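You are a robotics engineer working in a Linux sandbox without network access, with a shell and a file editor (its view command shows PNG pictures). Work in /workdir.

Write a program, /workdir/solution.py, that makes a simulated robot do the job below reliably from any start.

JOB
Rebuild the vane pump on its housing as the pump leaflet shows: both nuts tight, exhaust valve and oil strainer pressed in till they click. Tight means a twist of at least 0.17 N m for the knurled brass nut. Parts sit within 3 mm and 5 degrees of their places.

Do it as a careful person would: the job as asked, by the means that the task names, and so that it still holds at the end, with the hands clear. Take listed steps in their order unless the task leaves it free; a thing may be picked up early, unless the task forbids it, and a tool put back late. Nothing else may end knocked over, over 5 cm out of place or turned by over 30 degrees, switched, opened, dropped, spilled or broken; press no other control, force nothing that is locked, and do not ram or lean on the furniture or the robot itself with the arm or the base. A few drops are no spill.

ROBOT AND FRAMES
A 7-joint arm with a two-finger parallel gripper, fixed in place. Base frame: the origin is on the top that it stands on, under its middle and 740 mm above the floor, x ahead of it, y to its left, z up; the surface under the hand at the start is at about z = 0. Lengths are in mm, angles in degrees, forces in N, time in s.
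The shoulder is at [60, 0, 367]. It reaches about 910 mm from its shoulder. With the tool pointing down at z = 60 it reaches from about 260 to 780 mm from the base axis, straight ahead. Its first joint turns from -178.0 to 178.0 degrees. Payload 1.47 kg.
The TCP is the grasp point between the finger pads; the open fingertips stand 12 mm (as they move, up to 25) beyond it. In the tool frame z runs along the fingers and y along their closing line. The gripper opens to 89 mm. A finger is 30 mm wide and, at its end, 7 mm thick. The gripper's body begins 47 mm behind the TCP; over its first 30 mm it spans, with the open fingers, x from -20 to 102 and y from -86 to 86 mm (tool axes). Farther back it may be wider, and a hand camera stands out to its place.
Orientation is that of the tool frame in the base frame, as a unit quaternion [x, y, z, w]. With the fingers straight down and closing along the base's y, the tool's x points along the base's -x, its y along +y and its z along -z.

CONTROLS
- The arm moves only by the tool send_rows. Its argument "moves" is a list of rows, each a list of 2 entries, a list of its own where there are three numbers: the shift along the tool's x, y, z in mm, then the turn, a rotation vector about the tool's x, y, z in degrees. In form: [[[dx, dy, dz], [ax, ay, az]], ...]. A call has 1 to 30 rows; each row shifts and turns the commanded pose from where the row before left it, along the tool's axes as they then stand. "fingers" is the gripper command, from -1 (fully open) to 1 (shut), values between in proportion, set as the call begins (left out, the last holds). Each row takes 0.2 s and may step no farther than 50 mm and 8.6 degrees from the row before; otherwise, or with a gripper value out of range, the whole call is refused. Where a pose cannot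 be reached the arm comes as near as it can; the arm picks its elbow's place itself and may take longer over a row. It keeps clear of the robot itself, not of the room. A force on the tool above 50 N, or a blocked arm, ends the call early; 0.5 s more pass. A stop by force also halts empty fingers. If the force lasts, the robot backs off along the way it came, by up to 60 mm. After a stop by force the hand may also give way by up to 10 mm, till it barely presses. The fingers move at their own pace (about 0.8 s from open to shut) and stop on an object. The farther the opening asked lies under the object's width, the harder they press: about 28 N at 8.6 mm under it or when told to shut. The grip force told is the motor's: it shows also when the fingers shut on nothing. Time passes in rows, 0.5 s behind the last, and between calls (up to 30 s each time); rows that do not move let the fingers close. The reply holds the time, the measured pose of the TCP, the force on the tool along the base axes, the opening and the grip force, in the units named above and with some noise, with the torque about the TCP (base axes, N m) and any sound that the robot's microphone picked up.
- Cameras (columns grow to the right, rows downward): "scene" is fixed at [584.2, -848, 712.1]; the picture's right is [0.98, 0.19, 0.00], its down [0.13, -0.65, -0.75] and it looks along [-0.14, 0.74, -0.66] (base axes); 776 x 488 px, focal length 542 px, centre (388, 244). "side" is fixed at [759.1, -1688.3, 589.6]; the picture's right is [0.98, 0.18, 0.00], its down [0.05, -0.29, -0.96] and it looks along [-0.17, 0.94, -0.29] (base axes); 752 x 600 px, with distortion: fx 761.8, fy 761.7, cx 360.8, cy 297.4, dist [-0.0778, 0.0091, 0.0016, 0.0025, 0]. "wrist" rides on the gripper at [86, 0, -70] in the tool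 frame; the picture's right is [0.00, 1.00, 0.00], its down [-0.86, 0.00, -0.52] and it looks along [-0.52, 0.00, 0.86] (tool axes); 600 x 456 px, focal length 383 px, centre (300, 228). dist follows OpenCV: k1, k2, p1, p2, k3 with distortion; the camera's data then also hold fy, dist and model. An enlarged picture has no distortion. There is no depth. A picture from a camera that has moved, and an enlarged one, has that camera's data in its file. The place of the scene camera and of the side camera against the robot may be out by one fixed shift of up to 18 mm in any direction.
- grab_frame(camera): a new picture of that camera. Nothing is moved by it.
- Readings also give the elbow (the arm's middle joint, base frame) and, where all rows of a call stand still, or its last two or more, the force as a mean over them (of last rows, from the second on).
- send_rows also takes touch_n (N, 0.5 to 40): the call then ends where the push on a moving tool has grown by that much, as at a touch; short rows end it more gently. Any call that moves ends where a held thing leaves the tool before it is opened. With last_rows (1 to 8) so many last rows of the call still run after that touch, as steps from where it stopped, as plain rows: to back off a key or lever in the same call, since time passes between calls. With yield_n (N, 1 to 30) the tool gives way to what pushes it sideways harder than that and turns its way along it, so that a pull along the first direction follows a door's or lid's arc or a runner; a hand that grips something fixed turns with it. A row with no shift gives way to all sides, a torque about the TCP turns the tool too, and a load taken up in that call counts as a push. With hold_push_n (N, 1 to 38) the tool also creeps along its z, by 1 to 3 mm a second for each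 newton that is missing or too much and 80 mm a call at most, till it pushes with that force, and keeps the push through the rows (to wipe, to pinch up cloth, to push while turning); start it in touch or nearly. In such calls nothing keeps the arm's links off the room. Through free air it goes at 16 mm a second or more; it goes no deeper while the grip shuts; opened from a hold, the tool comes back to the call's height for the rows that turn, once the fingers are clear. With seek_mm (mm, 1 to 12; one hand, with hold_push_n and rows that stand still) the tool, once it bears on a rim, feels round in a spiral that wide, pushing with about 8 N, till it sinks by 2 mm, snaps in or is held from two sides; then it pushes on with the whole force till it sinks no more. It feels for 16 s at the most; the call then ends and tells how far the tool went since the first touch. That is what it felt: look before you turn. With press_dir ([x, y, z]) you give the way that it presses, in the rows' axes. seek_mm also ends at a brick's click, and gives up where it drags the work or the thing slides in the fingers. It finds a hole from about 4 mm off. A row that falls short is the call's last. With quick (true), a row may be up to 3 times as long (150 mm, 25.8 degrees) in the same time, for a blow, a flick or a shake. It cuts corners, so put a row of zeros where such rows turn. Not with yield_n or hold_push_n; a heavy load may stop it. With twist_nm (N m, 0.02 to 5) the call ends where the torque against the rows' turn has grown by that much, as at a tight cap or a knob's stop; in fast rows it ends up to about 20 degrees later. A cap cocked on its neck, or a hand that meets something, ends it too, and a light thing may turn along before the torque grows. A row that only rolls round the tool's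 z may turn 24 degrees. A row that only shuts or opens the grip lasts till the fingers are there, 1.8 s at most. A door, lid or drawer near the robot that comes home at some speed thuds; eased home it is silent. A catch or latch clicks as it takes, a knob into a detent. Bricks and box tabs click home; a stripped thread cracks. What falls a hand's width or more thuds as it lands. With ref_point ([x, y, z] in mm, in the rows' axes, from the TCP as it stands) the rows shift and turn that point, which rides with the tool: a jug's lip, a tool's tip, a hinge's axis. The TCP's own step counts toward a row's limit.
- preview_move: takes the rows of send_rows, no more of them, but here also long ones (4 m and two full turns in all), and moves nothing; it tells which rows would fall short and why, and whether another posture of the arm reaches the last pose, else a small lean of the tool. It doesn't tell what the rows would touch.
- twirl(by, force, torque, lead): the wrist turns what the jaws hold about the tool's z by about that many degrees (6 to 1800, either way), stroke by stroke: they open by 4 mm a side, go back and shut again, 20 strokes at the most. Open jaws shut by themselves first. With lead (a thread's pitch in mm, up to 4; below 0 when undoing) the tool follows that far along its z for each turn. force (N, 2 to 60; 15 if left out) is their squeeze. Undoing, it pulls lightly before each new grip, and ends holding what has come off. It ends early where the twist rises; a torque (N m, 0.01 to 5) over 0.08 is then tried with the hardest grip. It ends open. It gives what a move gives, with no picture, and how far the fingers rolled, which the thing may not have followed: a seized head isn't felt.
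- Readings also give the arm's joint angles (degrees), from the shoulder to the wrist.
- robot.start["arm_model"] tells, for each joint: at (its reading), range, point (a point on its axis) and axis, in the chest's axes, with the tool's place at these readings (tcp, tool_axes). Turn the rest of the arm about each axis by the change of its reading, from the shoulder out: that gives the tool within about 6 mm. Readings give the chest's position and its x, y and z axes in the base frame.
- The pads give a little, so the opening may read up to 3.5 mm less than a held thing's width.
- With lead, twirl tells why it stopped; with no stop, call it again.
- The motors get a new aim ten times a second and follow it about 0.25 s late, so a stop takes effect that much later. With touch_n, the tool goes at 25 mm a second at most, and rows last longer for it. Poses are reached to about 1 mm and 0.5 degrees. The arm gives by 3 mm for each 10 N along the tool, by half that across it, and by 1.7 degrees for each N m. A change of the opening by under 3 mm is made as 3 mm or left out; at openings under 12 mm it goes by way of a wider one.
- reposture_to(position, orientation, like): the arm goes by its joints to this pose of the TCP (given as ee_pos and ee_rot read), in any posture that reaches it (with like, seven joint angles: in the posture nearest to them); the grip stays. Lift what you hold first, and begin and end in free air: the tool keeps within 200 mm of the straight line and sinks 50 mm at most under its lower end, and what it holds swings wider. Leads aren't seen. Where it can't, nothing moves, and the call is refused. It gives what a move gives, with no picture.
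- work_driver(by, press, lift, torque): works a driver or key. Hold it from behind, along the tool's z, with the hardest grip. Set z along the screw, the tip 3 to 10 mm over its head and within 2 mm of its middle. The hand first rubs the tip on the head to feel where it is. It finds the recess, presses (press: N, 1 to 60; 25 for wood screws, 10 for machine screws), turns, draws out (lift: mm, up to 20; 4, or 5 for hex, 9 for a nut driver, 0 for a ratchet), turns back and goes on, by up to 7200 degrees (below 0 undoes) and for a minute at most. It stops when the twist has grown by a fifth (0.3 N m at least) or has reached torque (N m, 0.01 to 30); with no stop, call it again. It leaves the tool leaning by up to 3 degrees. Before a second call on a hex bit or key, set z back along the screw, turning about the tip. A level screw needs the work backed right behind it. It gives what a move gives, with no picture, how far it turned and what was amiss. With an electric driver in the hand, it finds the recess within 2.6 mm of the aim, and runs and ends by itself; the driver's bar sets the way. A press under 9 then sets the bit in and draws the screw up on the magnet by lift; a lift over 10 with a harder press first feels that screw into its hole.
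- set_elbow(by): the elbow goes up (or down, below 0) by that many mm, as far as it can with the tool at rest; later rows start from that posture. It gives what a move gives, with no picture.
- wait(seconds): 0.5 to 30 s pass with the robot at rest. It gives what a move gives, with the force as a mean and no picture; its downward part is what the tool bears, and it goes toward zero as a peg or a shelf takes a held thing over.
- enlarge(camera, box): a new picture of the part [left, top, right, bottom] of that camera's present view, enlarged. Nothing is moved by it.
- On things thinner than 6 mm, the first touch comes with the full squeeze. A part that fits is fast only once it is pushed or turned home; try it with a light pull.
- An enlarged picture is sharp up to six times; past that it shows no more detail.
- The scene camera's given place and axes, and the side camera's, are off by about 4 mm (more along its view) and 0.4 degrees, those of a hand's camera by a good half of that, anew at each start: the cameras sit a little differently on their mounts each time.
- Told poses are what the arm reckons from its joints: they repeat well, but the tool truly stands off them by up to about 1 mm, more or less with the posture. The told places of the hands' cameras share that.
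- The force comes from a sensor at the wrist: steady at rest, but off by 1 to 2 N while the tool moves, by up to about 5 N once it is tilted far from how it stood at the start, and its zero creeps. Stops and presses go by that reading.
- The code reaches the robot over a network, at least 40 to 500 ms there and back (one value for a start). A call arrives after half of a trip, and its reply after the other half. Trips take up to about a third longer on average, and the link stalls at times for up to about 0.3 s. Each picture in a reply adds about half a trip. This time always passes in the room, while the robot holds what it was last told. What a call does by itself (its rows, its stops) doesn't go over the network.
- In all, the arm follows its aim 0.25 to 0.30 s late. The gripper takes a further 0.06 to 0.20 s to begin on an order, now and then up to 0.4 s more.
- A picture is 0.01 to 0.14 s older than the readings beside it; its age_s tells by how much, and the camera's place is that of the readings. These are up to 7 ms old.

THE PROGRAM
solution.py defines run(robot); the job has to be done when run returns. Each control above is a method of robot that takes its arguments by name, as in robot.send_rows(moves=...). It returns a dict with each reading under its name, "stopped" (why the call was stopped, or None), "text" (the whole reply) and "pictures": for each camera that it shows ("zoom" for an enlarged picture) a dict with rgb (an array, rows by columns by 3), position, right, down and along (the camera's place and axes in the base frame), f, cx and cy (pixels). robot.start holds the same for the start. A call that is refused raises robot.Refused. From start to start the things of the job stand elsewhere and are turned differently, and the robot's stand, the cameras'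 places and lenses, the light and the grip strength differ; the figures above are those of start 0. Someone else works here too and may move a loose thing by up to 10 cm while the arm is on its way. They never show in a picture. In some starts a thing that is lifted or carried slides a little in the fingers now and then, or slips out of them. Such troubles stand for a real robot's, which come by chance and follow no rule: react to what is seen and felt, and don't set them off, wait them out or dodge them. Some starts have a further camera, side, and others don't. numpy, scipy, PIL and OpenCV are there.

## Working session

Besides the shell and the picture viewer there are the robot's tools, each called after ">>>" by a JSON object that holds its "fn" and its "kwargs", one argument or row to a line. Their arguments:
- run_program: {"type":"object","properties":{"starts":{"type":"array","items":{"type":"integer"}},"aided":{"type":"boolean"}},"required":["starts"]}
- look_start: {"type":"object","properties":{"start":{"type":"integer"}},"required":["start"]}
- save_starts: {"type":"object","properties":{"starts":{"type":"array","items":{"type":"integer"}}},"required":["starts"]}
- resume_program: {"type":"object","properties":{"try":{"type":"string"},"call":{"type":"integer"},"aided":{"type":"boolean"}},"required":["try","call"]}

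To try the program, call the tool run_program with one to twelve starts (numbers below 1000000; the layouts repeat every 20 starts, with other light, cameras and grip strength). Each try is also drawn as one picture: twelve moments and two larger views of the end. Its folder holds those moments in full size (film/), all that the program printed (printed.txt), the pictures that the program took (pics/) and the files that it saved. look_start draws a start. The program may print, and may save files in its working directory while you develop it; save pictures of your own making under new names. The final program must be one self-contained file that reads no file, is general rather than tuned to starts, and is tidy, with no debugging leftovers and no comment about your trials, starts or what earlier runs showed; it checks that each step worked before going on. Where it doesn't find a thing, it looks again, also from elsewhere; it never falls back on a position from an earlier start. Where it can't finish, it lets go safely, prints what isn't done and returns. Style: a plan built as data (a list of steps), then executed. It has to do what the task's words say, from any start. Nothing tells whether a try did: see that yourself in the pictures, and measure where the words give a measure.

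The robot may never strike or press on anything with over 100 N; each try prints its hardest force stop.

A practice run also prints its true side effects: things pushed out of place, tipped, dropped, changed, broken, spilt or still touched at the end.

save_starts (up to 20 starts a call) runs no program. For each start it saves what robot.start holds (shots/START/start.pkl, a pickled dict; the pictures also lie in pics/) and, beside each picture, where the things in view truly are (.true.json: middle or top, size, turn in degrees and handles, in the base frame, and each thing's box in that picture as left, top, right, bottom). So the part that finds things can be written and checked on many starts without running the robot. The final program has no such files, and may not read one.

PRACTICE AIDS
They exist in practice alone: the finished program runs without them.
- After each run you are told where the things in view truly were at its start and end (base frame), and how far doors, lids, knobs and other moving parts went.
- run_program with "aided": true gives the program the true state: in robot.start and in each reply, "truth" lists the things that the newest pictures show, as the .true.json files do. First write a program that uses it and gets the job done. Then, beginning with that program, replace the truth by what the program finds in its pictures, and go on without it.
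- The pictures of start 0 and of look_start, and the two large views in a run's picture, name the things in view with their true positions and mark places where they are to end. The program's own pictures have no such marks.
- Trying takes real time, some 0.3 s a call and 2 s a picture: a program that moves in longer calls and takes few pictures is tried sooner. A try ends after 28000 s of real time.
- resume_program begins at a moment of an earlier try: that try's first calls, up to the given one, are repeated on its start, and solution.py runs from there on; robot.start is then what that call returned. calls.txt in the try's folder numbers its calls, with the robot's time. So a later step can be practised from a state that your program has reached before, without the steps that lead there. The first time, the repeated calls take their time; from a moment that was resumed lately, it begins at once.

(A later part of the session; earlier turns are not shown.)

```bash
cd /workdir && cat src/h_grasp.py
```

```text
# ---------------------------------------------------------------- choosing a grasp

HOVER = 45.0
TIP_CLEARANCE = 1.0
PUSH, DRAG = Grip((0, 0, 0), 0, 0, 0), Grip((0, 0, 0), 0, 0, 1.3)


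@dataclass
class Grasp:
    """hold is the part's pose in the tool frame; goal is its pose when it is let go; away leads from the part to free air."""
    grip: Grip
    hold: np.ndarray
    goal: np.ndarray
    away: tuple = (0.0, 0.0, HOVER)

    @property
    def opening(self):
        return self.grip.width and min(FULL_OPENING, max(12.5, self.grip.width + 2 * self.grip.gap))

    def tool_for(self, frame):
        return frame @ inverse(self.hold)


class Planner:
    """Finds the ways in which a part can be taken from where it lies.

    In the pump it is to be let go at seat, after a way down of length rise, with the fingertips above level.
    """
    TILTS = range(-64, 65, 8)

    def __init__(self, kinematics, bench, part, seat, level, rise):
        self.kinematics, self.part, self.seat, self.level, self.rise = kinematics, part, seat, level, rise
        self.bench, self.obstacles, self.screen = bench, bench.obstacles(but=part), bench.screen()
        self.floor = min(part.floor, bench.floor_at(part.middle))
        self.rooms = {}

    def strain(self, tool, slope=0.1):
        """How awkward a tool pose is for the arm; the fingers' closing line may slope by that much at most."""
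        if tool[2, 2] > -0.39 or abs(tool[2, 1]) > slope or not self.kinematics.within_reach(tool):
            return np.inf
        lean, heading = split(tool)
        roll = abs(wrap(self.kinematics.azimuth(tool) - heading))
        return np.linalg.norm(lean) + 0.03 * roll + 0.5 * max(0.0, roll - 140)

    def directions(self, grip):
        """The turns of the tool, in the part's frame, that give a grip, with their strain at the pick."""
        frame, slope = self.part.frame, min(0.5, 0.1 + np.radians(self.part.tilt))
        for (rank, way), sign in product(enumerate(grip.ways or level_ways(range(0, 180, 15))), (1, -1)):
            closing = frame[:3, :3] @ way * sign
            for tilt in self.TILTS if abs(closing[2]) < slope else ():
                along = turn(closing * tilt) @ unit(closing * closing[2] - EZ)
                rotation = np.column_stack([np.cross(closing, along), closing, along])
                tool = pose(carry(frame, grip.point) - along * (tip_length(grip.width) - grip.least), rotation)
                strain = self.strain(tool, slope)
                if np.isfinite(strain):
                    yield frame[:3, :3].T @ rotation, strain + 0.3 * rank * bool(grip.ways)

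    def options(self, grips, goals, floor):
        """All grasps in which the fingertips stay above the floors at both ends, with their costs."""
        goals = np.array(goals).reshape(-1, 4, 4)
        for grip in grips:
            offsets, span = np.array(grip.offsets, float), grip.width / 2 + grip.gap + 7
            for rotation, strain in self.directions(grip):
                fingers = pose(grip.point, rotation)
                hold = pose(EZ * tip_length(grip.width)) @ inverse(fingers)
                for goal in goals[abs(goals[:, 2, :3] @ rotation[:, 1]) <= 0.1]:
                    cost, depths = strain + 1.5 * self.strain(goal @ fingers), grip.depth
                    if not np.isfinite(cost):
                        continue
                    for frame, level in ((self.part.frame, self.floor), (goal, floor)):
                        across, aslant, along, height = frame[2] @ fingers
                        corners = height - offsets * across - FINGER_HALF_WIDTH * abs(across) - span * abs(aslant)
                        depths = np.minimum(depths, (corners - level - TIP_CLEARANCE) / -along)
                    for offset, deepest in zip(offsets, depths):
                        for depth in np.arange(deepest, grip.least - 0.01, -8):
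                            yield (cost + max(offset / 2, -2 * offset) + 40 * (1 - depth / grip.depth),
                                   Grasp(grip, shifted(hold, (offset, 0, -depth)), goal))

    def room(self, grasp, frame, away):
        """The room that the hand has at a pose of the part and on the way away from it; below 0 if the arm can't."""
        tool, away = grasp.tool_for(frame), np.array(away)
        key = (*tool[:3, 3].round(), *tool[:3, :2].round(2).flat, *away, grasp.opening)
        if key not in self.rooms:
            room = carry(tool, hand_at(grasp.opening).body)[:, 2].min() - 3
            for gone in np.arange(0, np.linalg.norm(away) - 5, 15):
                for width in {grasp.opening, grasp.grip.width} if room > 0 else ():
                    room = min(room, self.obstacles.hand_room(hand_at(width), shifted(tool, unit(away) * gone)))
            for end in (tool, shifted(tool, away)):
                if room > 0:
                    joints = self.kinematics.natural(end)
                    if not self.kinematics.allows(joints, 5) or self.obstacles.link_room(self.kinematics.link_points(joints)) < 0:
                        room = -1.0
            self.rooms[key] = room
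        return self.rooms[key]

    def grasps(self, grips, goals, floor=0.0, rise=HOVER):
        """Workable grasps, best first. rise is the length of the way down to the goals."""
        found, skin = [], self.part.kind.shape.skin[::3]
        for cost, grasp in sorted(self.options(grips, goals, floor), key=lambda option: option[0]):
            if len(found) >= 12 and (cost > min(total for total, _ in found) or len(found) >= 60):
                break
            pick = self.room(grasp, self.part.frame, grasp.away)
            place = self.room(grasp, grasp.goal, EZ * rise) if pick > 0.7 else -1.0
            if place > 0.7 and hand_at(grasp.grip.width).distance(carry(grasp.hold, skin)).min() > -0.3:
                eye = (grasp.tool_for(self.part.frame) @ CAMERA)[:3, 3] + EZ * HOVER
                hidden = self.screen.hides(carry(self.part.frame, skin), eye).mean()
                found.append((cost + 60 / pick + 20 / place + 40 * hidden, grasp))
        return [grasp for _, grasp in sorted(found, key=lambda option: option[0])]

    def fitting_grasps(self):
        kind = self.part.kind
        twins = [pose(yaw=yaw) for yaw in range(0, 360, 15)] if kind.round else kind.twins
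        return self.grasps([grip for grip in kind.grips if grip.fitting], [self.seat @ twin for twin in twins], self.level, self.rise)

    def rough_grips(self):
        """Grips of a lying round part by its two outermost points in any level direction."""
        frame, skin = self.part.frame, self.part.kind.shape.skin
        for way in level_ways(range(0, 180, 6)) @ frame[:3, :3]:
            extent = skin @ way
            ends = [skin[abs(extent - end) < 0.3].mean(0) for end in (extent.min(), extent.max())]
            if angle_between(way, ends[1] - ends[0]) < 25:
                yield Grip(np.mean(ends, 0), np.ptp(extent), 3, 7, [way], 3.5, (0, 4, -4, 7, -7, 9, -9))

    def layings(self, rest, place, drop=0.0):
        """The part's poses in a rest at a place; a round part that stands on end may be laid on any of its sides."""
        kind = self.part.kind
        on_end = kind.round and abs(kind.rests[self.part.rest][2]) > 0.99 > abs(kind.rests[rest][2])
        twins = [pose(yaw=yaw) for yaw in range(0, 360, 30)] if on_end else kind.twins
        return [kind.resting(rest, place, drop, yaw) @ twin for yaw in range(0, 360, 20) for twin in twins]

    def turnings(self, places):
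        """Grips and goals that set the part down turned further upright."""
        kind = self.part.kind
        for rest, drop, place in product(range(kind.stemmed, self.part.rest), (0.0, 4.5), places):
            yield kind.grips, self.layings(rest, place, drop)

    def shiftings(self, places):
        """Grips and goals that set the part down as it lies."""
        kind, rotation = self.part.kind, self.part.frame[:3, :3]
        for grips, place in product((kind.grips, list(self.rough_grips()) if kind.round else []), places):
            if self.part.tilt > 3 and not kind.round:
                yield grips, self.layings(self.part.rest, place)
            yield grips, [kind.grounded(turn(EZ * yaw) @ rotation, place, 0.0) for yaw in range(0, 360, 20)]

    def leads_on(self, frame, places):
        """Whether the part, set down about so on the bench, could be fitted or turned further upright."""
        later, kind = copy(self), self.part.kind
        frame = kind.as_seen(frame)
        for yaw in (-12, 12) if kind.round else (0,):
            lying = kind.grounded(turn(EZ * yaw) @ frame[:3, :3], carry(frame, kind.shape.middle), 0.0)
            later.part, later.floor = Part(kind, lying), 0.0
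            if not (later.fitting_grasps() or any(later.grasps(*choice) for choice in later.turnings(places))):
                return False
        return True

    def alternatives(self, choices):
        """For each choice of grips and goals, lists of grasps that leave the part turned in different ways."""
        for grips, goals in choices:
            while grasps := self.grasps(grips, goals):
                yield grasps
                goals = [goal for goal in goals if np.linalg.norm(change_between(grasps[0].goal, goal)[3:]) > 50]

    def staging_grasps(self, places):
        """Grasps that bring the part to one of these places on the bench, from where it is easier to take."""
        for choices in (self.turnings(places), self.shiftings(places)):
            makeshift = []
            for grasps in islice(self.alternatives(choices), 14):
                if self.leads_on(grasps[0].goal, places[:3]):
                    return grasps
                makeshift = makeshift or grasps
            if makeshift:
                return makeshift
        return []

    def crowding(self, stroke):
        """How hard the part is to get at after it has been pushed by a stroke; tall things count as nearer."""
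        part, shape = self.part, self.part.kind.shape
        rooms = [self.obstacles.part_room(shape, shifted(part.frame, stroke * share + 3 * EZ)) for share in np.linspace(0, 1, 9)]
        floors = self.bench.floor_at(part.skin + stroke)
        if stroke.any() and (min(rooms) < min(rooms[0], 0.5) - 0.2 or np.ptp(floors) > 0 or floors[0] > self.floor + 1):
            return np.inf
        middle, points = part.middle + stroke, self.obstacles.points[self.obstacles.points[:, 2] > floors[0] + 1]
        room = (np.linalg.norm((points - middle)[:, :2], axis=1) - 0.6 * points[:, 2].clip(0, 110)).min() - shape.radius
        reach = np.linalg.norm((middle - self.kinematics.shoulder)[:2])
        return np.clip([30 - room, (reach - 700) / 3, (260 - reach) / 3, 2 * (60 - self.bench.fence.room(middle))], 0, None).sum()

    def stances(self):
        """Poses of the shut hand with a level edge of the fingertips at the origin, each with its bearing and strain."""
        tips = hand_at(0).corners[hand_at(0).corners[:, 2] > tip_length(0) - 1]
        for way, lean, roll in product(range(0, 360, 15), (0, 20, 32, 44, 54, 63), (0, 90, 180, 270)):
            tool = tool_pose((0, 0, 0), way + roll, at_height(polar(lean, way), 0.0))
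            ends, along = carry(tool, tips), at_height(polar(1, way), 0.0)
            edge = ends[ends[:, 2] < ends[:, 2].min() + 0.1]
            for aside in (0, 0.4, -0.4) if lean or not roll else ():
                stance = shifted(tool, aside * np.ptp(edge @ along) * along - edge.mean(0))
                strain = self.strain(shifted(stance, self.part.middle), 1.0)
                if np.isfinite(strain):
                    yield stance, way, strain + 100 * abs(aside)

    def from_behind(self, stance, way):
        """Tool poses just behind the part, by its foot or its top, with the ways away from there."""
        part = self.part
        skin, backs = part.skin[::5], np.arange(0, part.kind.shape.radius + 45, 1.5)
        for height in sorted({self.floor + 1.5, max(self.floor + 1.5, skin[:, 2].max() - 4)}):
            tool = shifted(stance, (*part.middle[:2], height))
            points = carry(inverse(tool), skin + backs[:, None, None] * way)
            near = hand_at(0).distance(points.reshape(-1, 3)).reshape(len(backs), -1).min(1) < 2.5
            yield shifted(tool, -way * (backs[near].max(initial=0) + 1.5)), EZ * HOVER

    def from_above(self, stance, way):
        """Tool poses on top of the part, at its middle or by its leading edge, with the ways away from there."""
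        kind, skin = self.part.kind, self.part.skin
        top = skin[skin[:, 2] > skin[:, 2].max() - 0.5]
        points = [top.mean(0)] * (not kind.flat) + [top[(top @ way).argmax()] * 0.9 + top.mean(0) * 0.1] * (not kind.round)
        aways = [EZ * HOVER] + [EZ * 22 - 70 * stance[:3, 2] * (1, 1, 0)] * int(stance[2, 2] > -0.8)
        for point, away in product(points, aways):
            yield shifted(stance, point), away

    def shoves(self):
        """Ways to slide the part to where it is easier to get at: pushed from behind, or else dragged under the fingertips."""
        part, options, stances, now = self.part, [], list(self.stances()), self.crowding(np.zeros(3))
        for angle, length in product(range(0, 360, 15), (25, 45, 75)):
            stroke = at_height(polar(length, angle), 0.0)
            crowding = self.crowding(stroke)
            for stance, way, strain in stances if crowding < max(now - 2, 1) else ():
                cost = strain + length / 4 + 4 * crowding
                options.append((cost + 90 + 200 * part.kind.round, DRAG, stance, stroke))
                if (way - angle) % 90 == 0:
                    options.append((cost, PUSH, stance, stroke))
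        for _, grip, stance, stroke in sorted(options, key=lambda option: option[0]):
            for tool, away in (self.from_above if grip is DRAG else self.from_behind)(stance, unit(stroke)):
                grasp = Grasp(grip, inverse(tool) @ part.frame, shifted(part.frame, stroke), tuple(away))
                if all(self.room(grasp, shifted(part.frame, stroke * share), away) > 1 for share in (0, 1, 0.5, 0.15, 0.3, 0.7, 0.85)):
                    yield grasp
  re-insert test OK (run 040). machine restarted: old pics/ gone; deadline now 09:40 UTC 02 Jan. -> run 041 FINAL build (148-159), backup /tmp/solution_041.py
```

```bash
cd /workdir && cat src/c_parts.py && cat dev/ed.py
```

```text
# ---------------------------------------------------------------- the pump and its parts
# The pump's frame stands on the bench under the shaft, with the studs on its -y side.
# A part's frame is upright when the part is assembled.

BODY_CENTRE = np.array([0.0, 3.75])
BODY_RADIUS = 40.8
STUDS = [(-50.05, -14.0), (50.05, -14.0)]
VALVE_PORT, STRAINER_PORT = (-21.0, 24.0), (21.0, 24.0)
STUD_TOP, SHAFT_TOP, TRAY_TOP = 111.0, 89.0, 12.0
NUT_LEAD, NUT_TWIST, SNUG_TWIST = 1.0, 0.25, 0.32


def eared_outline():
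    ear, radius = np.array(STUDS[1]), 8.85
    low, high = (BODY_CENTRE + polar(BODY_RADIUS, a) for a in (-34.3, -5.2))
    first, last = (wrap(bearing(p - ear) + side * np.degrees(np.arccos(radius / np.linalg.norm(p - ear))))
                   for p, side in ((low, 1), (high, -1)))
    half = np.vstack([arc(BODY_CENTRE, BODY_RADIUS, -90, -34.3), line(low, ear + polar(radius, first)),
                      arc(ear, radius, first, last), line(ear + polar(radius, last), high),
                      arc(BODY_CENTRE, BODY_RADIUS, -5.2, 90)])
    return np.vstack([half, [BODY_CENTRE + (0, BODY_RADIUS)], half[:0:-1] * (-1, 1)])


def eared(height, *holes):
    return Prism([eared_outline(), *holes, *(arc(stud, 3.6) for stud in STUDS)], 0, height)


def two_flats(radius, flat):
    angle = np.degrees(np.arccos(flat / radius))
    half = np.vstack([line(polar(radius, -angle), polar(radius, angle), 0.9), arc((0, 0), radius, angle, 180 - angle)])
    return np.vstack([half, -half])


def rotor_shape(height):
    angle = np.degrees(np.arcsin(2.88 / 27))
    half = np.vstack([line(polar(27, -angle), (8.55, -2.88)), line((8.55, -2.88), (8.55, 2.88)),
                      line((8.55, 2.88), polar(27, angle)), arc((0, 0), 27, angle, 180 - angle)])
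    return Shape(Prism([np.vstack([half, -half]), two_flats(7.5, 5.45)], 0, height))


def stud_solid(centre):
    return Lathe([(2.92, 34), (2.92, 92), (2.92, STUD_TOP - 2), (2, STUD_TOP)], [(2, STUD_TOP)], centre)


BASE = Prism([rectangle(75, 57.5, (0, 2.3), 5.0)], 0, 8)
HOUSING = Shape(Prism([eared_outline(), arc((0, 0), 13.15)], 8, 34), BASE, *map(stud_solid, STUDS),
                Lathe([(5, 34), (5, 85), (3, SHAFT_TOP)], [(3, SHAFT_TOP)], flanks=False))
SHAFT = Shape(Prism([two_flats(7.05, 5.05)], 34, 85, CORNERS[::2, :2] * (5.05, 4.92)),
              Lathe([(5, 85), (3, SHAFT_TOP)], flanks=False))
CASTING = Shape(Prism([grown(eared_outline(), 3.2)], 8, 30))
SCREWS = Shape(*(Lathe([(4.2, 8), (3.2, 9.5), (1, 10.3)], centre=corner * (65, 47.5) + (0, 2.3)) for corner in CORNERS[::2, :2]))
TRAY = Shape(Prism([rectangle(130, 55, step=4.0)], 0, TRAY_TOP))
HOLDERS = [Shape(Prism([arc((x, -30), radius)], TRAY_TOP, 20)) for x, radius in ((-93.5, 10), (-23.5, 5.5), (36.5, 5.5))]
HOLDERS += [Shape(Prism([rectangle(7, 12, (x, 27.5))], TRAY_TOP, 18)) for x in (-108, -68, -28, 12)]
LEAFLET_HALF, LEAFLET_FOOT, LEAFLET_SLOPE = np.array([210.0, 148.5]), 194.0, pose((0, 77, 134), turn(60 * EX))
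LEAFLET = Shape(Placed(Prism([rectangle(*LEAFLET_HALF, step=6.0)], -3, 0), LEAFLET_SLOPE))


class Grip:
    """A way to hold a part.

    point has to lie between the pads, from least to depth behind the fingertips. ways are the
    closing directions, or None for any across the part's axis. gap is the room left at each
    side on the way in. Grips that are not for fitting serve only to bring a part into reach.
    give is how far the opening may read under the width while the part is held.
    """

    def __init__(self, point, width, least, depth, ways=None, gap=5.0, offsets=(0,), fitting=True, give=3.6):
        self.point, self.width, self.least, self.depth = np.array(point, float), width, least, depth
        self.ways, self.gap, self.offsets, self.fitting, self.give = ways, gap, offsets, fitting, give


class Kind:
    """A sort of part.

    rests are the directions of its frame that can point up when it lies still: first the
    assembled one; from each other one it is turned over to the one before. twins are the turns
    about its middle that leave it the same. tint bounds its colour against the bench, as
    log ratios of red and of blue to green. circles are the radii by which it is spotted.
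    crown is what tells it from its empty seat once it is fitted, where that is not its shape.
    rare is a rest that it seldom takes.
    """

    def __init__(self, name, shape, grips, tint, rests=(EZ,), twins=(), circles=(), centre=(0, 0), perch=0.0,
                 crown=None, rare=None):
        self.name, self.shape, self.grips, self.tint, self.rare = name, shape, grips, np.array(tint), rare
        self.rests, self.circles, self.perch = [unit(np.array(r, float)) for r in rests], circles, perch
        self.round, self.flat = isinstance(shape.solids[0], Lathe), isinstance(shape.solids[0], Prism)
        self.crown, self.stemmed = crown or shape, bool(shape.skin[:, 2].min() < 0)
        self.face = np.array([*centre, shape.solids[0].skin()[:, 2].max()])
        about = pose((0, 0, shape.middle[2]))
        self.twins = [np.eye(4)] + [about @ pose(rotation=turn(180 * axis)) @ inverse(about) for axis in twins]

    def yaws(self, rest):
        """Turns about the vertical that cover all the ways it can look in a rest."""
        if self.round and abs(self.rests[rest][2]) > 0.99:
            return [0]
        return range(0, 180 if len(self.twins) == 4 else 360, 4 if self.flat else 12)

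    def resting(self, rest, middle, floor, yaw=0.0):
        """The pose in which the part lies on a floor of that height."""
        return self.grounded(turn(EZ * yaw) @ turn(swing(self.rests[rest], EZ)), middle, floor)

    def grounded(self, rotation, middle, floor):
        position = np.array([*middle[:2], 0.0]) - rotation @ self.shape.middle
        position[2] = floor - (self.shape.skin @ rotation[2]).min()
        return pose(position, rotation)

    def rest_of(self, frame):
        """The rest nearest to this pose, and the angle by which the pose is off it."""
        ups = [(frame @ twin)[2, :3] for twin in self.twins]
        if self.round:
            ups = [np.array([np.hypot(*up[:2]), 0, up[2]]) for up in ups]
        errors = [min(angle_between(rest, up) for up in ups) for rest in self.rests]
        return int(np.argmin(errors)), min(errors)

    def as_seen(self, frame):
        """Of the poses that look the same as this one, the one by which the part is known when it lies so."""
        up = self.rests[self.rest_of(frame)[0]]
        frame = max((frame @ twin for twin in self.twins), key=lambda other: other[2, :3] @ up)
        return frame @ pose(yaw=bearing(frame[2, :3])) if self.round and abs(up[2]) < 0.99 else frame


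def leaning(angle):
    return turn(EY * angle) @ EZ


def level_ways(angles):
    return [np.array([*polar(1, a), 0.0]) for a in angles]


STEEL = [(-0.03, 0.42), (-0.1, 0.45)]
ANYWHERE = (0, 4, -4, 8, -8, 11, -11)
BETWEEN_EARS = level_ways([90, 80, 100, 70, 110, 60, 120, 52, 128])


def rotor_kind(name, height):
    grip = Grip((0, 0, height - 4), 54, 3, min(16, height - 5), level_ways(range(90, 270, 10)))
    return Kind(name, rotor_shape(height), [grip], STEEL, (EZ, EY), (EX, EY, EZ), circles=[27])


def ring_kind(name, height):
    grips = [Grip((*BODY_CENTRE, height - 4), 2 * BODY_RADIUS, 3, min(16, height - 5), BETWEEN_EARS)]
    grips += [Grip((*(BODY_CENTRE + polar(33.2, a)), height - 4), 15.5, 3, 14, level_ways([a]), 4, fitting=False, give=6.5)
              for a in (20, 40, 60, 90, 120, 140, 160, 240, 270, 300)]
    return Kind(name, Shape(eared(height, arc(BODY_CENTRE, 31.7))), grips, STEEL, twins=[EY],
                circles=[BODY_RADIUS], centre=BODY_CENTRE)


def vane_kind(name, height, depth, tint):
    grips = [Grip((0, 0, height - 3.5), 5, 2, depth, [EY], 4, ANYWHERE),
             Grip((0, 0, height / 2), 5, 1, 4, [EY], 4, ANYWHERE, fitting=False)]
    edgewise = [(z, 20, EX) for z in (4, height / 2, height - 4)] + [(height / 2, height, EZ)]
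    grips += [Grip((0, y, z), width, 1.5, 4, [way], 3, ANYWHERE + (12.5, -12.5), fitting=False)
              for y in (-2, 2) for z, width, way in edgewise]
    return Kind(name, Shape(Block(10, 2.5, height, 0.6)), grips, tint, (EZ, EY, EX), (EX, EY, EZ),
                crown=Shape(Prism([rectangle(9.7, 2.2, step=0.9)], height - 0.2, height)), rare=2)


SEAL = Kind("shaft seal", Shape(Lathe([(12.45, 0), (12.45, 5.7)], [(12.45, 0), (12.45, 5.7), (7.55, 5.7)])),
            [Grip((0, 0, 4.5), 24.9, 1.5, 7.8, give=8.8)], [(0.42, 1.6), (-1.4, -0.08)], twins=[EX],
            circles=[12.45, 7.55], perch=20)
TALL_ROTOR, SHORT_ROTOR = rotor_kind("tall rotor", 25.8), rotor_kind("short rotor", 15.8)
TALL_RING, SHORT_RING = ring_kind("tall ring", 26), ring_kind("short ring", 16)
BROWN_VANE = vane_kind("brown vane", 25.3, 8.5, [(0.45, 1.3), (-1.2, -0.05)])
GREEN_VANE = vane_kind("green vane", 15.3, 5.8, [(-1.2, -0.1), (-0.9, 0.03)])
PLATE = Kind("middle plate", Shape(eared(6, arc((0, 0), 7.9), arc((0, 31), 3.5))),
             [Grip((*BODY_CENTRE, 4), 2 * BODY_RADIUS, 1.8, 7, BETWEEN_EARS, offsets=ANYWHERE + (12.5, -12.5))],
             STEEL, twins=[EY], circles=[BODY_RADIUS], centre=BODY_CENTRE, perch=12)
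COVER = Kind("end cover", Shape(eared(8, arc(VALVE_PORT, 3.55), arc(STRAINER_PORT, 4.55)),
                                Lathe([(12.5, 8), (12.5, 20), (10.5, 22)], flanks=False)),
             [Grip((0, 0, 17), 25, 3, 7.5, level_ways(range(90, 270, 15)), offsets=(0, 6, -6))],
             STEEL, circles=[BODY_RADIUS], centre=BODY_CENTRE)
WASHER = Kind("washer", Shape(Lathe([(9.03, 0), (9.03, 1.6)], [(9.03, 1.6), (3.32, 1.6)], flanks=False)),
              [Grip((0, 0, 1.6), 18, 0.55, 8.5)], STEEL, twins=[EX], circles=[9.03, 3.32], perch=20,
              crown=Shape(Prism([np.vstack([arc((0, 0), 9.03, 100, 260), arc((0, 0), 9.03, 260, 100)])], 1.4, 1.6)))
NUT = Kind("knurled nut", Shape(Lathe([(7.5, 0), (7.5, 4.99), (12.5, 5), (12.5, 15)], [(12.5, 15), (3.32, 15)],
                                      under=[(12.5, 5), (7.5, 4.95), (7.5, 0), (3.32, 0)])),
           [Grip((0, 0, 11), 25, 2.5, 9, offsets=ANYWHERE), Grip((0, 0, 7.5), 25, 2.5, 6, offsets=ANYWHERE, fitting=False)],
           [(0.15, 0.75), (-2.5, -0.15)], (EZ, EX, -EZ), circles=[12.5, 3.32])
VALVE = Kind("exhaust valve",
             Shape(Lathe([(2.1, -7), (3.12, -5.8), (3.12, -0.01), (9.8, 0), (9.8, 2), (6, 5), (6, 15.4),
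                          (5.55, 16.45), (4.5, 16.9)], [(2.1, -7), (9.8, 0), (9.8, 2), (6, 5), (5.55, 16.45)])),
             [Grip((0, 0, 12), 12, 2.5, 6, gap=6, offsets=(0, 4, -4, 7, -7, 10.5, -10.5)),
              Grip((0, 0, 1), 19.6, 2, 6, None, 4, ANYWHERE, fitting=False)],
             [(0.8, 3.0), (-0.4, 0.5)], (EZ, leaning(42.3), leaning(106), -EZ))
STRAINER = Kind("oil strainer",
                Shape(Lathe([(3.12, -7), (4.1, -5.8), (4.1, -0.01), (9, 0), (9, 3), (8.5, 3.01), (8.5, 23),
                             (9, 23.01), (9, 24.3), (8.3, 25)], [(3.12, -7), (9, 0), (9, 3), (9, 23), (8.5, 24.9)])),
                [Grip((0, 0, 18), 18, 3, 9, offsets=ANYWHERE), Grip((0, 0, 20.5), 18, 3, 9, offsets=ANYWHERE),
                 Grip((0, 0, 12), 18, 3, 9, offsets=ANYWHERE, fitting=False)],
                [(0.1, 0.55), (-1.1, 0.35)], (EZ, EX, -EZ))


def lookalikes(kind):
    groups = (TALL_ROTOR, SHORT_ROTOR), (TALL_RING, SHORT_RING, PLATE, COVER), (BROWN_VANE, SEAL)
    return next((group for group in groups if kind in group), (kind,))


def sub(p,*pairs):
    p='/workdir/src/'+p;s=open(p).read()
    for a,b in pairs:
        if isinstance(a,tuple):
            i=s.index(a[0]);j=s.index(a[1],i) if a[1] else len(s);s=s[:i]+b+s[j:]
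        else:
            assert s.count(a)==1,(p,a,s.count(a));s=s.replace(a,b)
    open(p,'w').write(s)
```

```bash
cd /workdir && cat src/e_vision.py && cat dev/replay.py && cat /tmp/t202b.py
```

```text
# ---------------------------------------------------------------- pictures

def log_colour(rgb):
    """Logarithms of red / green, blue / green and green."""
    red, green, blue = np.moveaxis(np.log(rgb.astype(np.float32) + 6), -1, 0)
    return np.dstack([red - green, blue - green, green])


class Camera:
    """What is learnt of a camera: the error of its told pose, and the bench's colour in it.

    Whatever the camera's cast, the bench has the greenest of the picture's common colours.
    """

    def __init__(self, picture):
        self.error = np.zeros(6)
        colours = log_colour(cv2.blur(picture["rgb"], (5, 5)))[::4, ::4].reshape(-1, 3)
        colours = colours[colours[:, 2] >= min(3.7, np.median(colours[:, 2])), :2]
        counts = ndimage.gaussian_filter(np.histogram2d(*colours.T, bins=np.linspace(-1, 1, 101))[0], 1.5)
        common = (np.argwhere((counts == ndimage.maximum_filter(counts, 7)) & (counts > 0.1 * counts.max())) - 49.5) / 50
        greenest = common[(common @ (1, 0.6)).argmin()]
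        self.bench = np.median(colours[np.linalg.norm(colours - greenest, axis=1) < 0.08], 0)


class View:
    """One picture. screens are the (solid, pose) pairs known to stand in its way."""

    def __init__(self, picture, camera):
        axes = np.column_stack([picture[key] for key in ("right", "down", "along")])
        self.told = pose(picture["position"], Rotation.from_matrix(axes).as_matrix())
        self.camera, self.screens = camera, []
        self.focal, self.centre = picture["f"], np.array([picture["cx"], picture["cy"]]) - 0.5
        self.rgb = np.ascontiguousarray(picture["rgb"])
        self.size = np.array(self.rgb.shape[1::-1])
        self.tone = cv2.GaussianBlur(np.sqrt(self.rgb.astype(np.float32) + 8), (0, 0), 0.8)
        self.grain = float(np.median(np.linalg.norm(self.tone[::3, 2:] - self.tone[::3, :-2], axis=2)))
        self.colour = log_colour(cv2.GaussianBlur(self.rgb, (0, 0), 1.0))
        self.colour[..., :2] -= camera.bench
        self.fields = {}

    @property
    def frame(self):
        return self.told @ nudged(np.eye(4), self.camera.error)

    @property
    def tool(self):
        """The tool's pose, for a picture from the hand's camera."""
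        return self.told @ inverse(CAMERA)

    @property
    def eye(self):
        return self.frame[:3, 3]

    def project(self, points):
        local = carry(inverse(self.frame), points)
        return local[..., :2] / local[..., 2:].clip(1e-3) * self.focal + self.centre

    def ground(self, pixels, height=0.0):
        """Where the rays of these pixels meet a level plane."""
        flat = (np.asarray(pixels, float) - self.centre) / self.focal
        rays = at_height(flat, 1.0) @ self.frame[:3, :3].T
        return self.eye + rays * (height - self.eye[2]) / rays[..., 2:].clip(None, -1e-3)

    def scale(self, point):
        """Pixels to the millimetre at a point."""
        return self.focal / max(carry(inverse(self.frame), point)[2], 1.0)

    def holds(self, pixels, border=3):
        return ((pixels >= border) & (pixels <= self.size - 1 - border)).all(-1)

    def shows(self, points, border=3):
        seen = self.holds(self.project(points), border)
        for solid, frame in self.screens:
            back = inverse(frame)
            seen[seen] = ~solid.hides(carry(back, points[seen]), carry(back, self.eye))
        return seen

    def sample(self, image, points):
        cell = np.rint(self.project(points).clip(0, self.size - 1)).astype(int)
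        return image[cell[..., 1], cell[..., 0]]

    def tinted(self, tint):
        tint = np.asarray(tint)
        return ((self.colour[..., :2] > tint[:, 0]) & (self.colour[..., :2] < tint[:, 1])).all(2)

    def field(self, shrink):
        """Edge directions as double-angle vectors of length up to 1, in a picture shrunk that many times."""
        if shrink not in self.fields:
            tone = cv2.resize(self.tone, None, fx=1 / shrink, fy=1 / shrink, interpolation=cv2.INTER_AREA)
            gx, gy = cv2.Sobel(tone, -1, 1, 0) / 4, cv2.Sobel(tone, -1, 0, 1) / 4
            xx, yy, xy = (gx * gx).sum(2), (gy * gy).sum(2), (gx * gy).sum(2)
            field = np.dstack([xx - yy, 2 * xy]) / (xx + yy + max(0.7, 4 * self.grain) ** 2)[..., None]
            self.fields[shrink] = cv2.GaussianBlur(field, (0, 0), 0.7)
        return self.fields[shrink]

    def outline(self, shape, frame, exact=True):
        """The shape's edges that can be seen: their points, pixels and normals in the picture."""
        eye = carry(inverse(frame), self.eye)
        local, tangents = shape.edges(eye)
        points = carry(frame, local)
        if exact:
            seen = self.shows(points)
            seen[seen] = ~shape.hides(local[seen], eye)
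            points, tangents = points[seen], tangents[seen]
        pixels = self.project(points)
        along = unit(self.project(points + 0.1 * tangents @ frame[:3, :3].T) - pixels)
        return points, pixels, along[:, ::-1] * (1, -1)

    def edge_offsets(self, pixels, normals, reach):
        """Distance along each normal to the likeliest edge within reach, and that edge's weight."""
        steps = np.arange(-int(reach) - 2, int(reach) + 3.0)
        across = pixels[:, None] + steps[:, None] * normals[:, None]
        profile = 0
        for side in (-2, -1, 0, 1, 2):
            at = np.float32(across + side * (normals[:, ::-1] * (-1, 1))[:, None])
            profile = profile + cv2.remap(self.tone, at, None, cv2.INTER_LINEAR, borderMode=cv2.BORDER_REPLICATE) / 5
        slope = np.linalg.norm(profile[:, 2:] - profile[:, :-2], axis=2)
        before, here, after, steps = slope[:, :-2], slope[:, 1:-1], slope[:, 2:], steps[2:-2]
        peaks = here * ((here >= before) & (here >= after) & (here > max(0.25, 2.0 * self.grain)))
        best = np.arange(len(pixels)), (np.sqrt(peaks) * np.exp(-(steps / reach) ** 2)).argmax(1)
        fine = 0.5 * (before[best] - after[best]) / (before[best] - 2 * here[best] + after[best] - 1e-6)
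        return steps[best[1]] + fine.clip(-0.5, 0.5), np.minimum(peaks[best] / 1.2, 1.0)


# ---------------------------------------------------------------- fitting shapes to pictures

def edge_equations(view, shape, frame, reach):
    """Linear equations, in pixels, for a change of the shape's pose (6) and of the camera's error (6)."""
    points, pixels, normals = view.outline(shape, frame)
    if len(points) == 0:
        return np.zeros((0, 12)), np.zeros(0), np.zeros(0)
    offsets, weights = view.edge_offsets(pixels, normals, reach)
    local = carry(inverse(view.frame), points)
    pull = np.column_stack([normals, -(normals * local[:, :2]).sum(1) / local[:, 2]]) * view.focal / local[:, 2:]
    push = pull @ view.frame[:3, :3].T
    return np.hstack([push, np.radians(np.cross(points - frame[:3, 3], push)),
                      -pull, -np.radians(np.cross(local, pull))]), offsets, weights


def fit(views, shape, frame, slack, reach=2.0, camera_slack=None):
    """Moves a shape's pose till its edges lie on those of the pictures.

    slack says how far the pose may be out: six sizes (shift, turn) in base axes, or a matrix
    with such a change in each column. With camera_slack, the camera's error is fitted too.
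    """
    slack = np.diag(slack) if np.ndim(slack) == 1 else slack
    basis = np.zeros((12, 12))
    basis[:6, :6] = slack
    if camera_slack is not None:
        basis[6:, 6:] = np.diag(camera_slack)
    total = np.zeros(12)
    span = np.clip(reach * views[0].scale(frame[:3, 3]), 3, 45)
    for pixels in np.append(np.geomspace(span, 2.5, 3 + int(np.log2(span))), 2.5):
        parts = [edge_equations(view, shape, frame, pixels) for view in views]
        rows, offsets, weights = (np.concatenate(column) for column in zip(*parts))
        rows, step = rows @ basis, np.zeros(12)
        for width in np.geomspace(pixels / 2, max(0.6, pixels / 8), 5):
            trust = weights / (1 + ((offsets - rows @ step) / width) ** 2) / (1 + width) ** 2
            step = np.linalg.solve(rows.T * trust @ rows + np.eye(12), rows.T * trust @ offsets - total)
        total += step
        frame = nudged(frame, (basis @ step)[:6])
        views[0].camera.error += (basis @ step)[6:]
    return frame


def agreement(view, shape, frame, fewest=20):
    """The share of a shape's visible edges that the picture has in the same place."""
    points, pixels, normals = view.outline(shape, frame)
    if len(points) == 0:
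        return 0.0
    near = max(1.0, 0.25 * view.scale(frame[:3, 3]))
    offsets, weights = view.edge_offsets(pixels, normals, 2 * near + 1)
    return float(((abs(offsets) < near) * np.minimum(3 * weights, 1)).sum() / max(len(points), fewest))


def best_matches(view, shape, frames, span, count=3):
    """Slides each pose level by up to span; gives the best matches that are turned differently."""
    middle = carry(frames[0], shape.middle)
    scale = view.scale(middle)
    shrink = max(1, int(round(scale * (0.9 if shape.radius > 25 else 0.55))))
    field = view.field(shrink)
    steps = np.arange(-int(span * scale / shrink) - 1, int(span * scale / shrink) + 2)
    shifts = np.stack(np.meshgrid(steps, steps), -1).reshape(-1, 2)
    flat = isinstance(shape.solids[0], Prism)
    found = []
    for frame in frames:
        _, pixels, normals = view.outline(shape, frame, exact=not flat)
        if len(pixels) < 12:
            continue
        thin = len(pixels) // 110 + 1
        pixels, (nx, ny) = pixels[::thin], normals[::thin].T
        cells = np.rint((pixels + 0.5) / shrink - 0.5).astype(int) + shifts[:, None]
        cells = cells.clip(0, np.array(field.shape[1::-1]) - 1)
        scores = (field[cells[..., 1], cells[..., 0]] * np.stack([nx * nx - ny * ny, 2 * nx * ny], 1)).sum(2).mean(1)
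        middle = carry(frame, shape.middle)
        moved = view.ground(view.project(middle) + shrink * shifts[scores.argmax()], middle[2])
        found.append((scores.max(), shifted(frame, moved - middle)))
    best = []
    for _, frame in sorted(found, key=lambda match: -match[0]):
        if len(best) < count and all(np.linalg.norm(change_between(other, frame)[3:]) > 30 for other in best):
            best.append(frame)
    return best


def circle_centres(view, radii, height, count=8):
    """The likeliest centres of level, concentric circles with these radii."""
    cell = 1.0 if max(radii) > 20 else 0.6
    corners = view.ground(np.array([(0, 0), (1, 0), (0, 1), (1, 1)]) * view.size, height)[:, :2]
    middle = view.ground(view.size / 2, height)[:2]
    low, high = np.maximum(corners.min(0), middle - 300), np.minimum(corners.max(0), middle + 300)
    plane = at_height(grid(low, high, cell), height)
    pixels = np.float32(view.project(plane))
    blur = max(0.1, 0.4 * cell * view.scale(np.append(middle, height)))
    tone = cv2.remap(cv2.GaussianBlur(view.tone, (0, 0), blur), pixels, None, cv2.INTER_LINEAR)
    gx, gy = cv2.Sobel(tone, -1, 1, 0) / 4, cv2.Sobel(tone, -1, 0, 1) / 4
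    xx, yy, xy = (gx * gx).sum(2), (gy * gy).sum(2), (gx * gy).sum(2)
    weight = np.float32(cv2.erode(np.uint8(view.holds(pixels)), np.ones((3, 3))) / (xx + yy + 0.6))
    steps = np.arange(-int(max(radii) / cell) - 3, int(max(radii) / cell) + 4)
    offset = steps + 1j * steps[:, None]
    kernel = sum(np.exp(-0.5 * (abs(offset) - r / cell) ** 2) / np.sqrt(r) for r in radii)
    kernel = kernel / kernel.sum() * np.exp(2j * np.angle(offset))
    response = (cv2.filter2D((xx - yy) * weight, -1, kernel.real, borderType=cv2.BORDER_CONSTANT)
                + cv2.filter2D(2 * xy * weight, -1, kernel.imag, borderType=cv2.BORDER_CONSTANT))
    peaks = (response == ndimage.maximum_filter(response, int(min(max(radii), 13) / cell))) & (response > 0.2)
    return plane[peaks][np.argsort(-response[peaks])[:count]]


def blob_centres(view, tint, radius, count=6):
    """The centres of patches of a colour, of about the size of a part with that radius."""
    scale = view.scale(view.ground(view.size / 2))
    mask = cv2.morphologyEx(np.uint8(view.tinted(tint)), cv2.MORPH_OPEN, np.ones((int(scale) * 2 + 1,) * 2))
    _, _, stats, centres = cv2.connectedComponentsWithStats(mask)
    found = []
    for stat, centre in zip(stats[1:], centres[1:]):
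        point = view.ground(centre, radius / 2)
        area = stat[cv2.CC_STAT_AREA] / (radius * view.scale(point)) ** 2
        if 0.15 < area < 6:
            found.append((abs(np.log(area / 1.7)), point))
    return [point for _, point in sorted(found, key=lambda blob: blob[0])[:count]]


def colour_share(view, shape, tint, frame):
    """How much of a shape's upper side, if it lay in this pose, has a colour in the picture."""
    points = carry(frame, shape.middle + 0.86 * (shape.skin[::3] - shape.middle))
    points = points[view.shows(points) & (points[:, 2] >= np.percentile(points[:, 2], 70) - 3)]
    colours = view.sample(view.colour, points)[:, :2]
    return ((colours > tint[:, 0]) & (colours < tint[:, 1])).all(1).sum() / max(len(points), 1)


def match_region(view, mask, inside, outside, around, span):
    """The level pose near a point that best puts the inside points on a mask and the others off it."""
    mask = cv2.GaussianBlur(np.float32(mask), (0, 0), 1.5)
    points = np.vstack([inside, outside])
    signs = np.concatenate([np.full(len(inside), 1 / len(inside)), np.full(len(outside), -1 / len(outside))])
    best = (-1.0, np.array([*around[:2], 0.0]), 0.0)
    for reach, step, yaws in ((span, 12, np.arange(0, 360, 6)), (15, 3, np.arange(-6, 6.1, 1))):
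        places = best[1] + at_height(grid((-reach, -reach), (reach, reach), step).reshape(-1, 2), 0.0)
        for yaw in best[2] + yaws:
            scores = view.sample(mask, places[:, None] + points @ turn(EZ * yaw).T) @ signs
            if scores.max() > best[0]:
                best = (scores.max(), places[scores.argmax()], yaw)
    return pose(best[1], yaw=best[2]), best[0]


WOOD = [(0.27, 0.62), (-0.5, -0.04)]
PAPER = [(0.1, 0.33), (0.03, 0.36)]
BENCH = [(-0.12, 0.075), (-0.13, 0.09)]


def find_tray(view, around, span):
    inside = np.vstack([rectangle(122, 46, step=30), rectangle(90, 15, step=40)])
    return match_region(view, view.tinted(WOOD), at_height(inside, 12), at_height(rectangle(140, 66, step=30), 6),
                        around, span)


def find_base(view, around, span):
    """The housing's wooden base, but for half a turn."""
    outside = np.vstack([at_height(rectangle(86, 69, step=30), 4), at_height(rectangle(22, 22, step=12), 34)])
    return match_region(view, view.tinted(WOOD), at_height(rectangle(68, 50, step=18), 8), outside, around, span)


def find_leaflet(view, around, span):
    bright = view.colour[..., 2] > np.median(view.colour[view.tinted(BENCH), 2]) + 0.25
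    glaring = (view.rgb.max(2) > 250) & (view.colour[..., 1] > PAPER[1][0])
    inside, outside = (carry(LEAFLET_SLOPE, at_height(rectangle(*LEAFLET_HALF + margin, step=35), 0)) for margin in (-6, 15))
    return match_region(view, view.tinted(PAPER) & bright | glaring, inside, outside, around, span)


# rebuilds camera error + pump pose of a FINAL-build run from its pictures:  R=Run('035_start119'); R.view(call,opening)
import glob,json,pickle
exec(''.join(open(f).read() for f in sorted(glob.glob('/workdir/src/[a-z]_*.py'))))
np.set_printoptions(precision=2,suppress=True,linewidth=200)
def note(*a): pass
class Run:
    def __init__(s,name):
        s.d=d='/workdir/runs/%s/'%name
        s.calls=[int(l.split()[0]) for l in open(d+'calls.txt') if 'enlarge' in l]
        key=lambda f:int(f.split('/')[-1].split('_')[0])
        s.files=dict(zip(s.calls,sorted(glob.glob(d+'pics/*_zoom.png'),key=key)))
        s.wrist=Camera(s.pic(sorted(glob.glob(d+'pics/*_wrist.png'),key=key)[0]))
        p=s.pic(sorted(glob.glob(d+'pics/*_scene.png'),key=key)[0]);s.scene=Camera(p);s.overview=sv=View(p,s.scene)
        s.base=base=find_base(sv,sv.ground(sv.size/2),500)[0]
        views=[s.view(s.calls[0])]
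        frames=[base@pose(yaw=yaw+half) for yaw in range(-9,10,3) for half in (0,180)]
        frames=[fit(views,HOUSING,f,(5,5,5,0,0,3),4) for f in best_matches(views[0],HOUSING,frames,40)]
        pump=max(frames,key=lambda f:agreement(views[0],HOUSING,f))
        for c in s.calls[1:5]: views.insert(0,s.view(c))
        for reach in (12,3): pump=fit(views,HOUSING,shifted(pump,-EZ*pump[2,3]),(5,5,0,0,0,2),reach,(3,3,4,.4,.4,.4))
        s.pump=pump
    def pic(s,f):
        p=json.load(open(f[:-4]+'.json'));p['rgb']=cv2.imread(f)[:,:,::-1].copy();return p
    def view(s,c,opening=88.9):
        v=View(s.pic(s.files[c]),s.wrist);v.screens.append((hand_at(opening),v.tool));return v
def draw(v,items):
    im=v.rgb[:,:,::-1].copy()
    for shape,f,col in items:
        for p in v.outline(shape,f)[1]: cv2.circle(im,tuple(np.rint(p).astype(int).tolist()),1,col,-1)
    return im
exec(open('/workdir/dev/replay.py').read())
def make_bench(R):
    b=Bench(np.array([60,0,367.]));b.pump=R.pump;sv=R.overview
    err=(carry(R.pump,(*BASE.loops[0].mean(0),0))-R.base[:3,3])*(1,1,0)
    b.tray=shifted(find_tray(sv,R.base[:3,3],400)[0],err);b.leaflet=shifted(find_leaflet(sv,R.base[:3,3],420)[0],err);return b
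if __name__=='__main__':
  R=Run('051_start202');b=make_bench(R)
  for c in (844,847,857,860,960,990,993,1071,1074):
    v=R.view(c,40)
    bl=blob_centres(v,STRAINER.tint,STRAINER.shape.radius)
    ps=sorted(spot(v,STRAINER,b,True),key=lambda p:-p.quality)
    print(c,'blobs',[p[:2].round() for p in bl],[(p.rest,round(p.tilt),p.middle.round(),round(p.quality,2),round(agreement(v,STRAINER.shape,p.frame),2),round(colour_share(v,STRAINER.shape,STRAINER.tint,p.frame),2)) for p in ps[:2]])
    fr=STRAINER.resting(2,np.array([133,412,0]),0,0);fr=best_matches(v,STRAINER.shape,[fr],12)[0];p=settle(v,STRAINER,fr)
    print('    true',p.middle.round(1),'q %.2f agree %.2f share %.2f'%(p.quality,agreement(v,STRAINER.shape,p.frame),colour_share(v,STRAINER.shape,STRAINER.tint,p.frame)),v.sample(v.colour,carry(p.frame,np.array([[6.5,0,0],[-6.5,0,0],[0,6.5,0]]))).mean(0))
```

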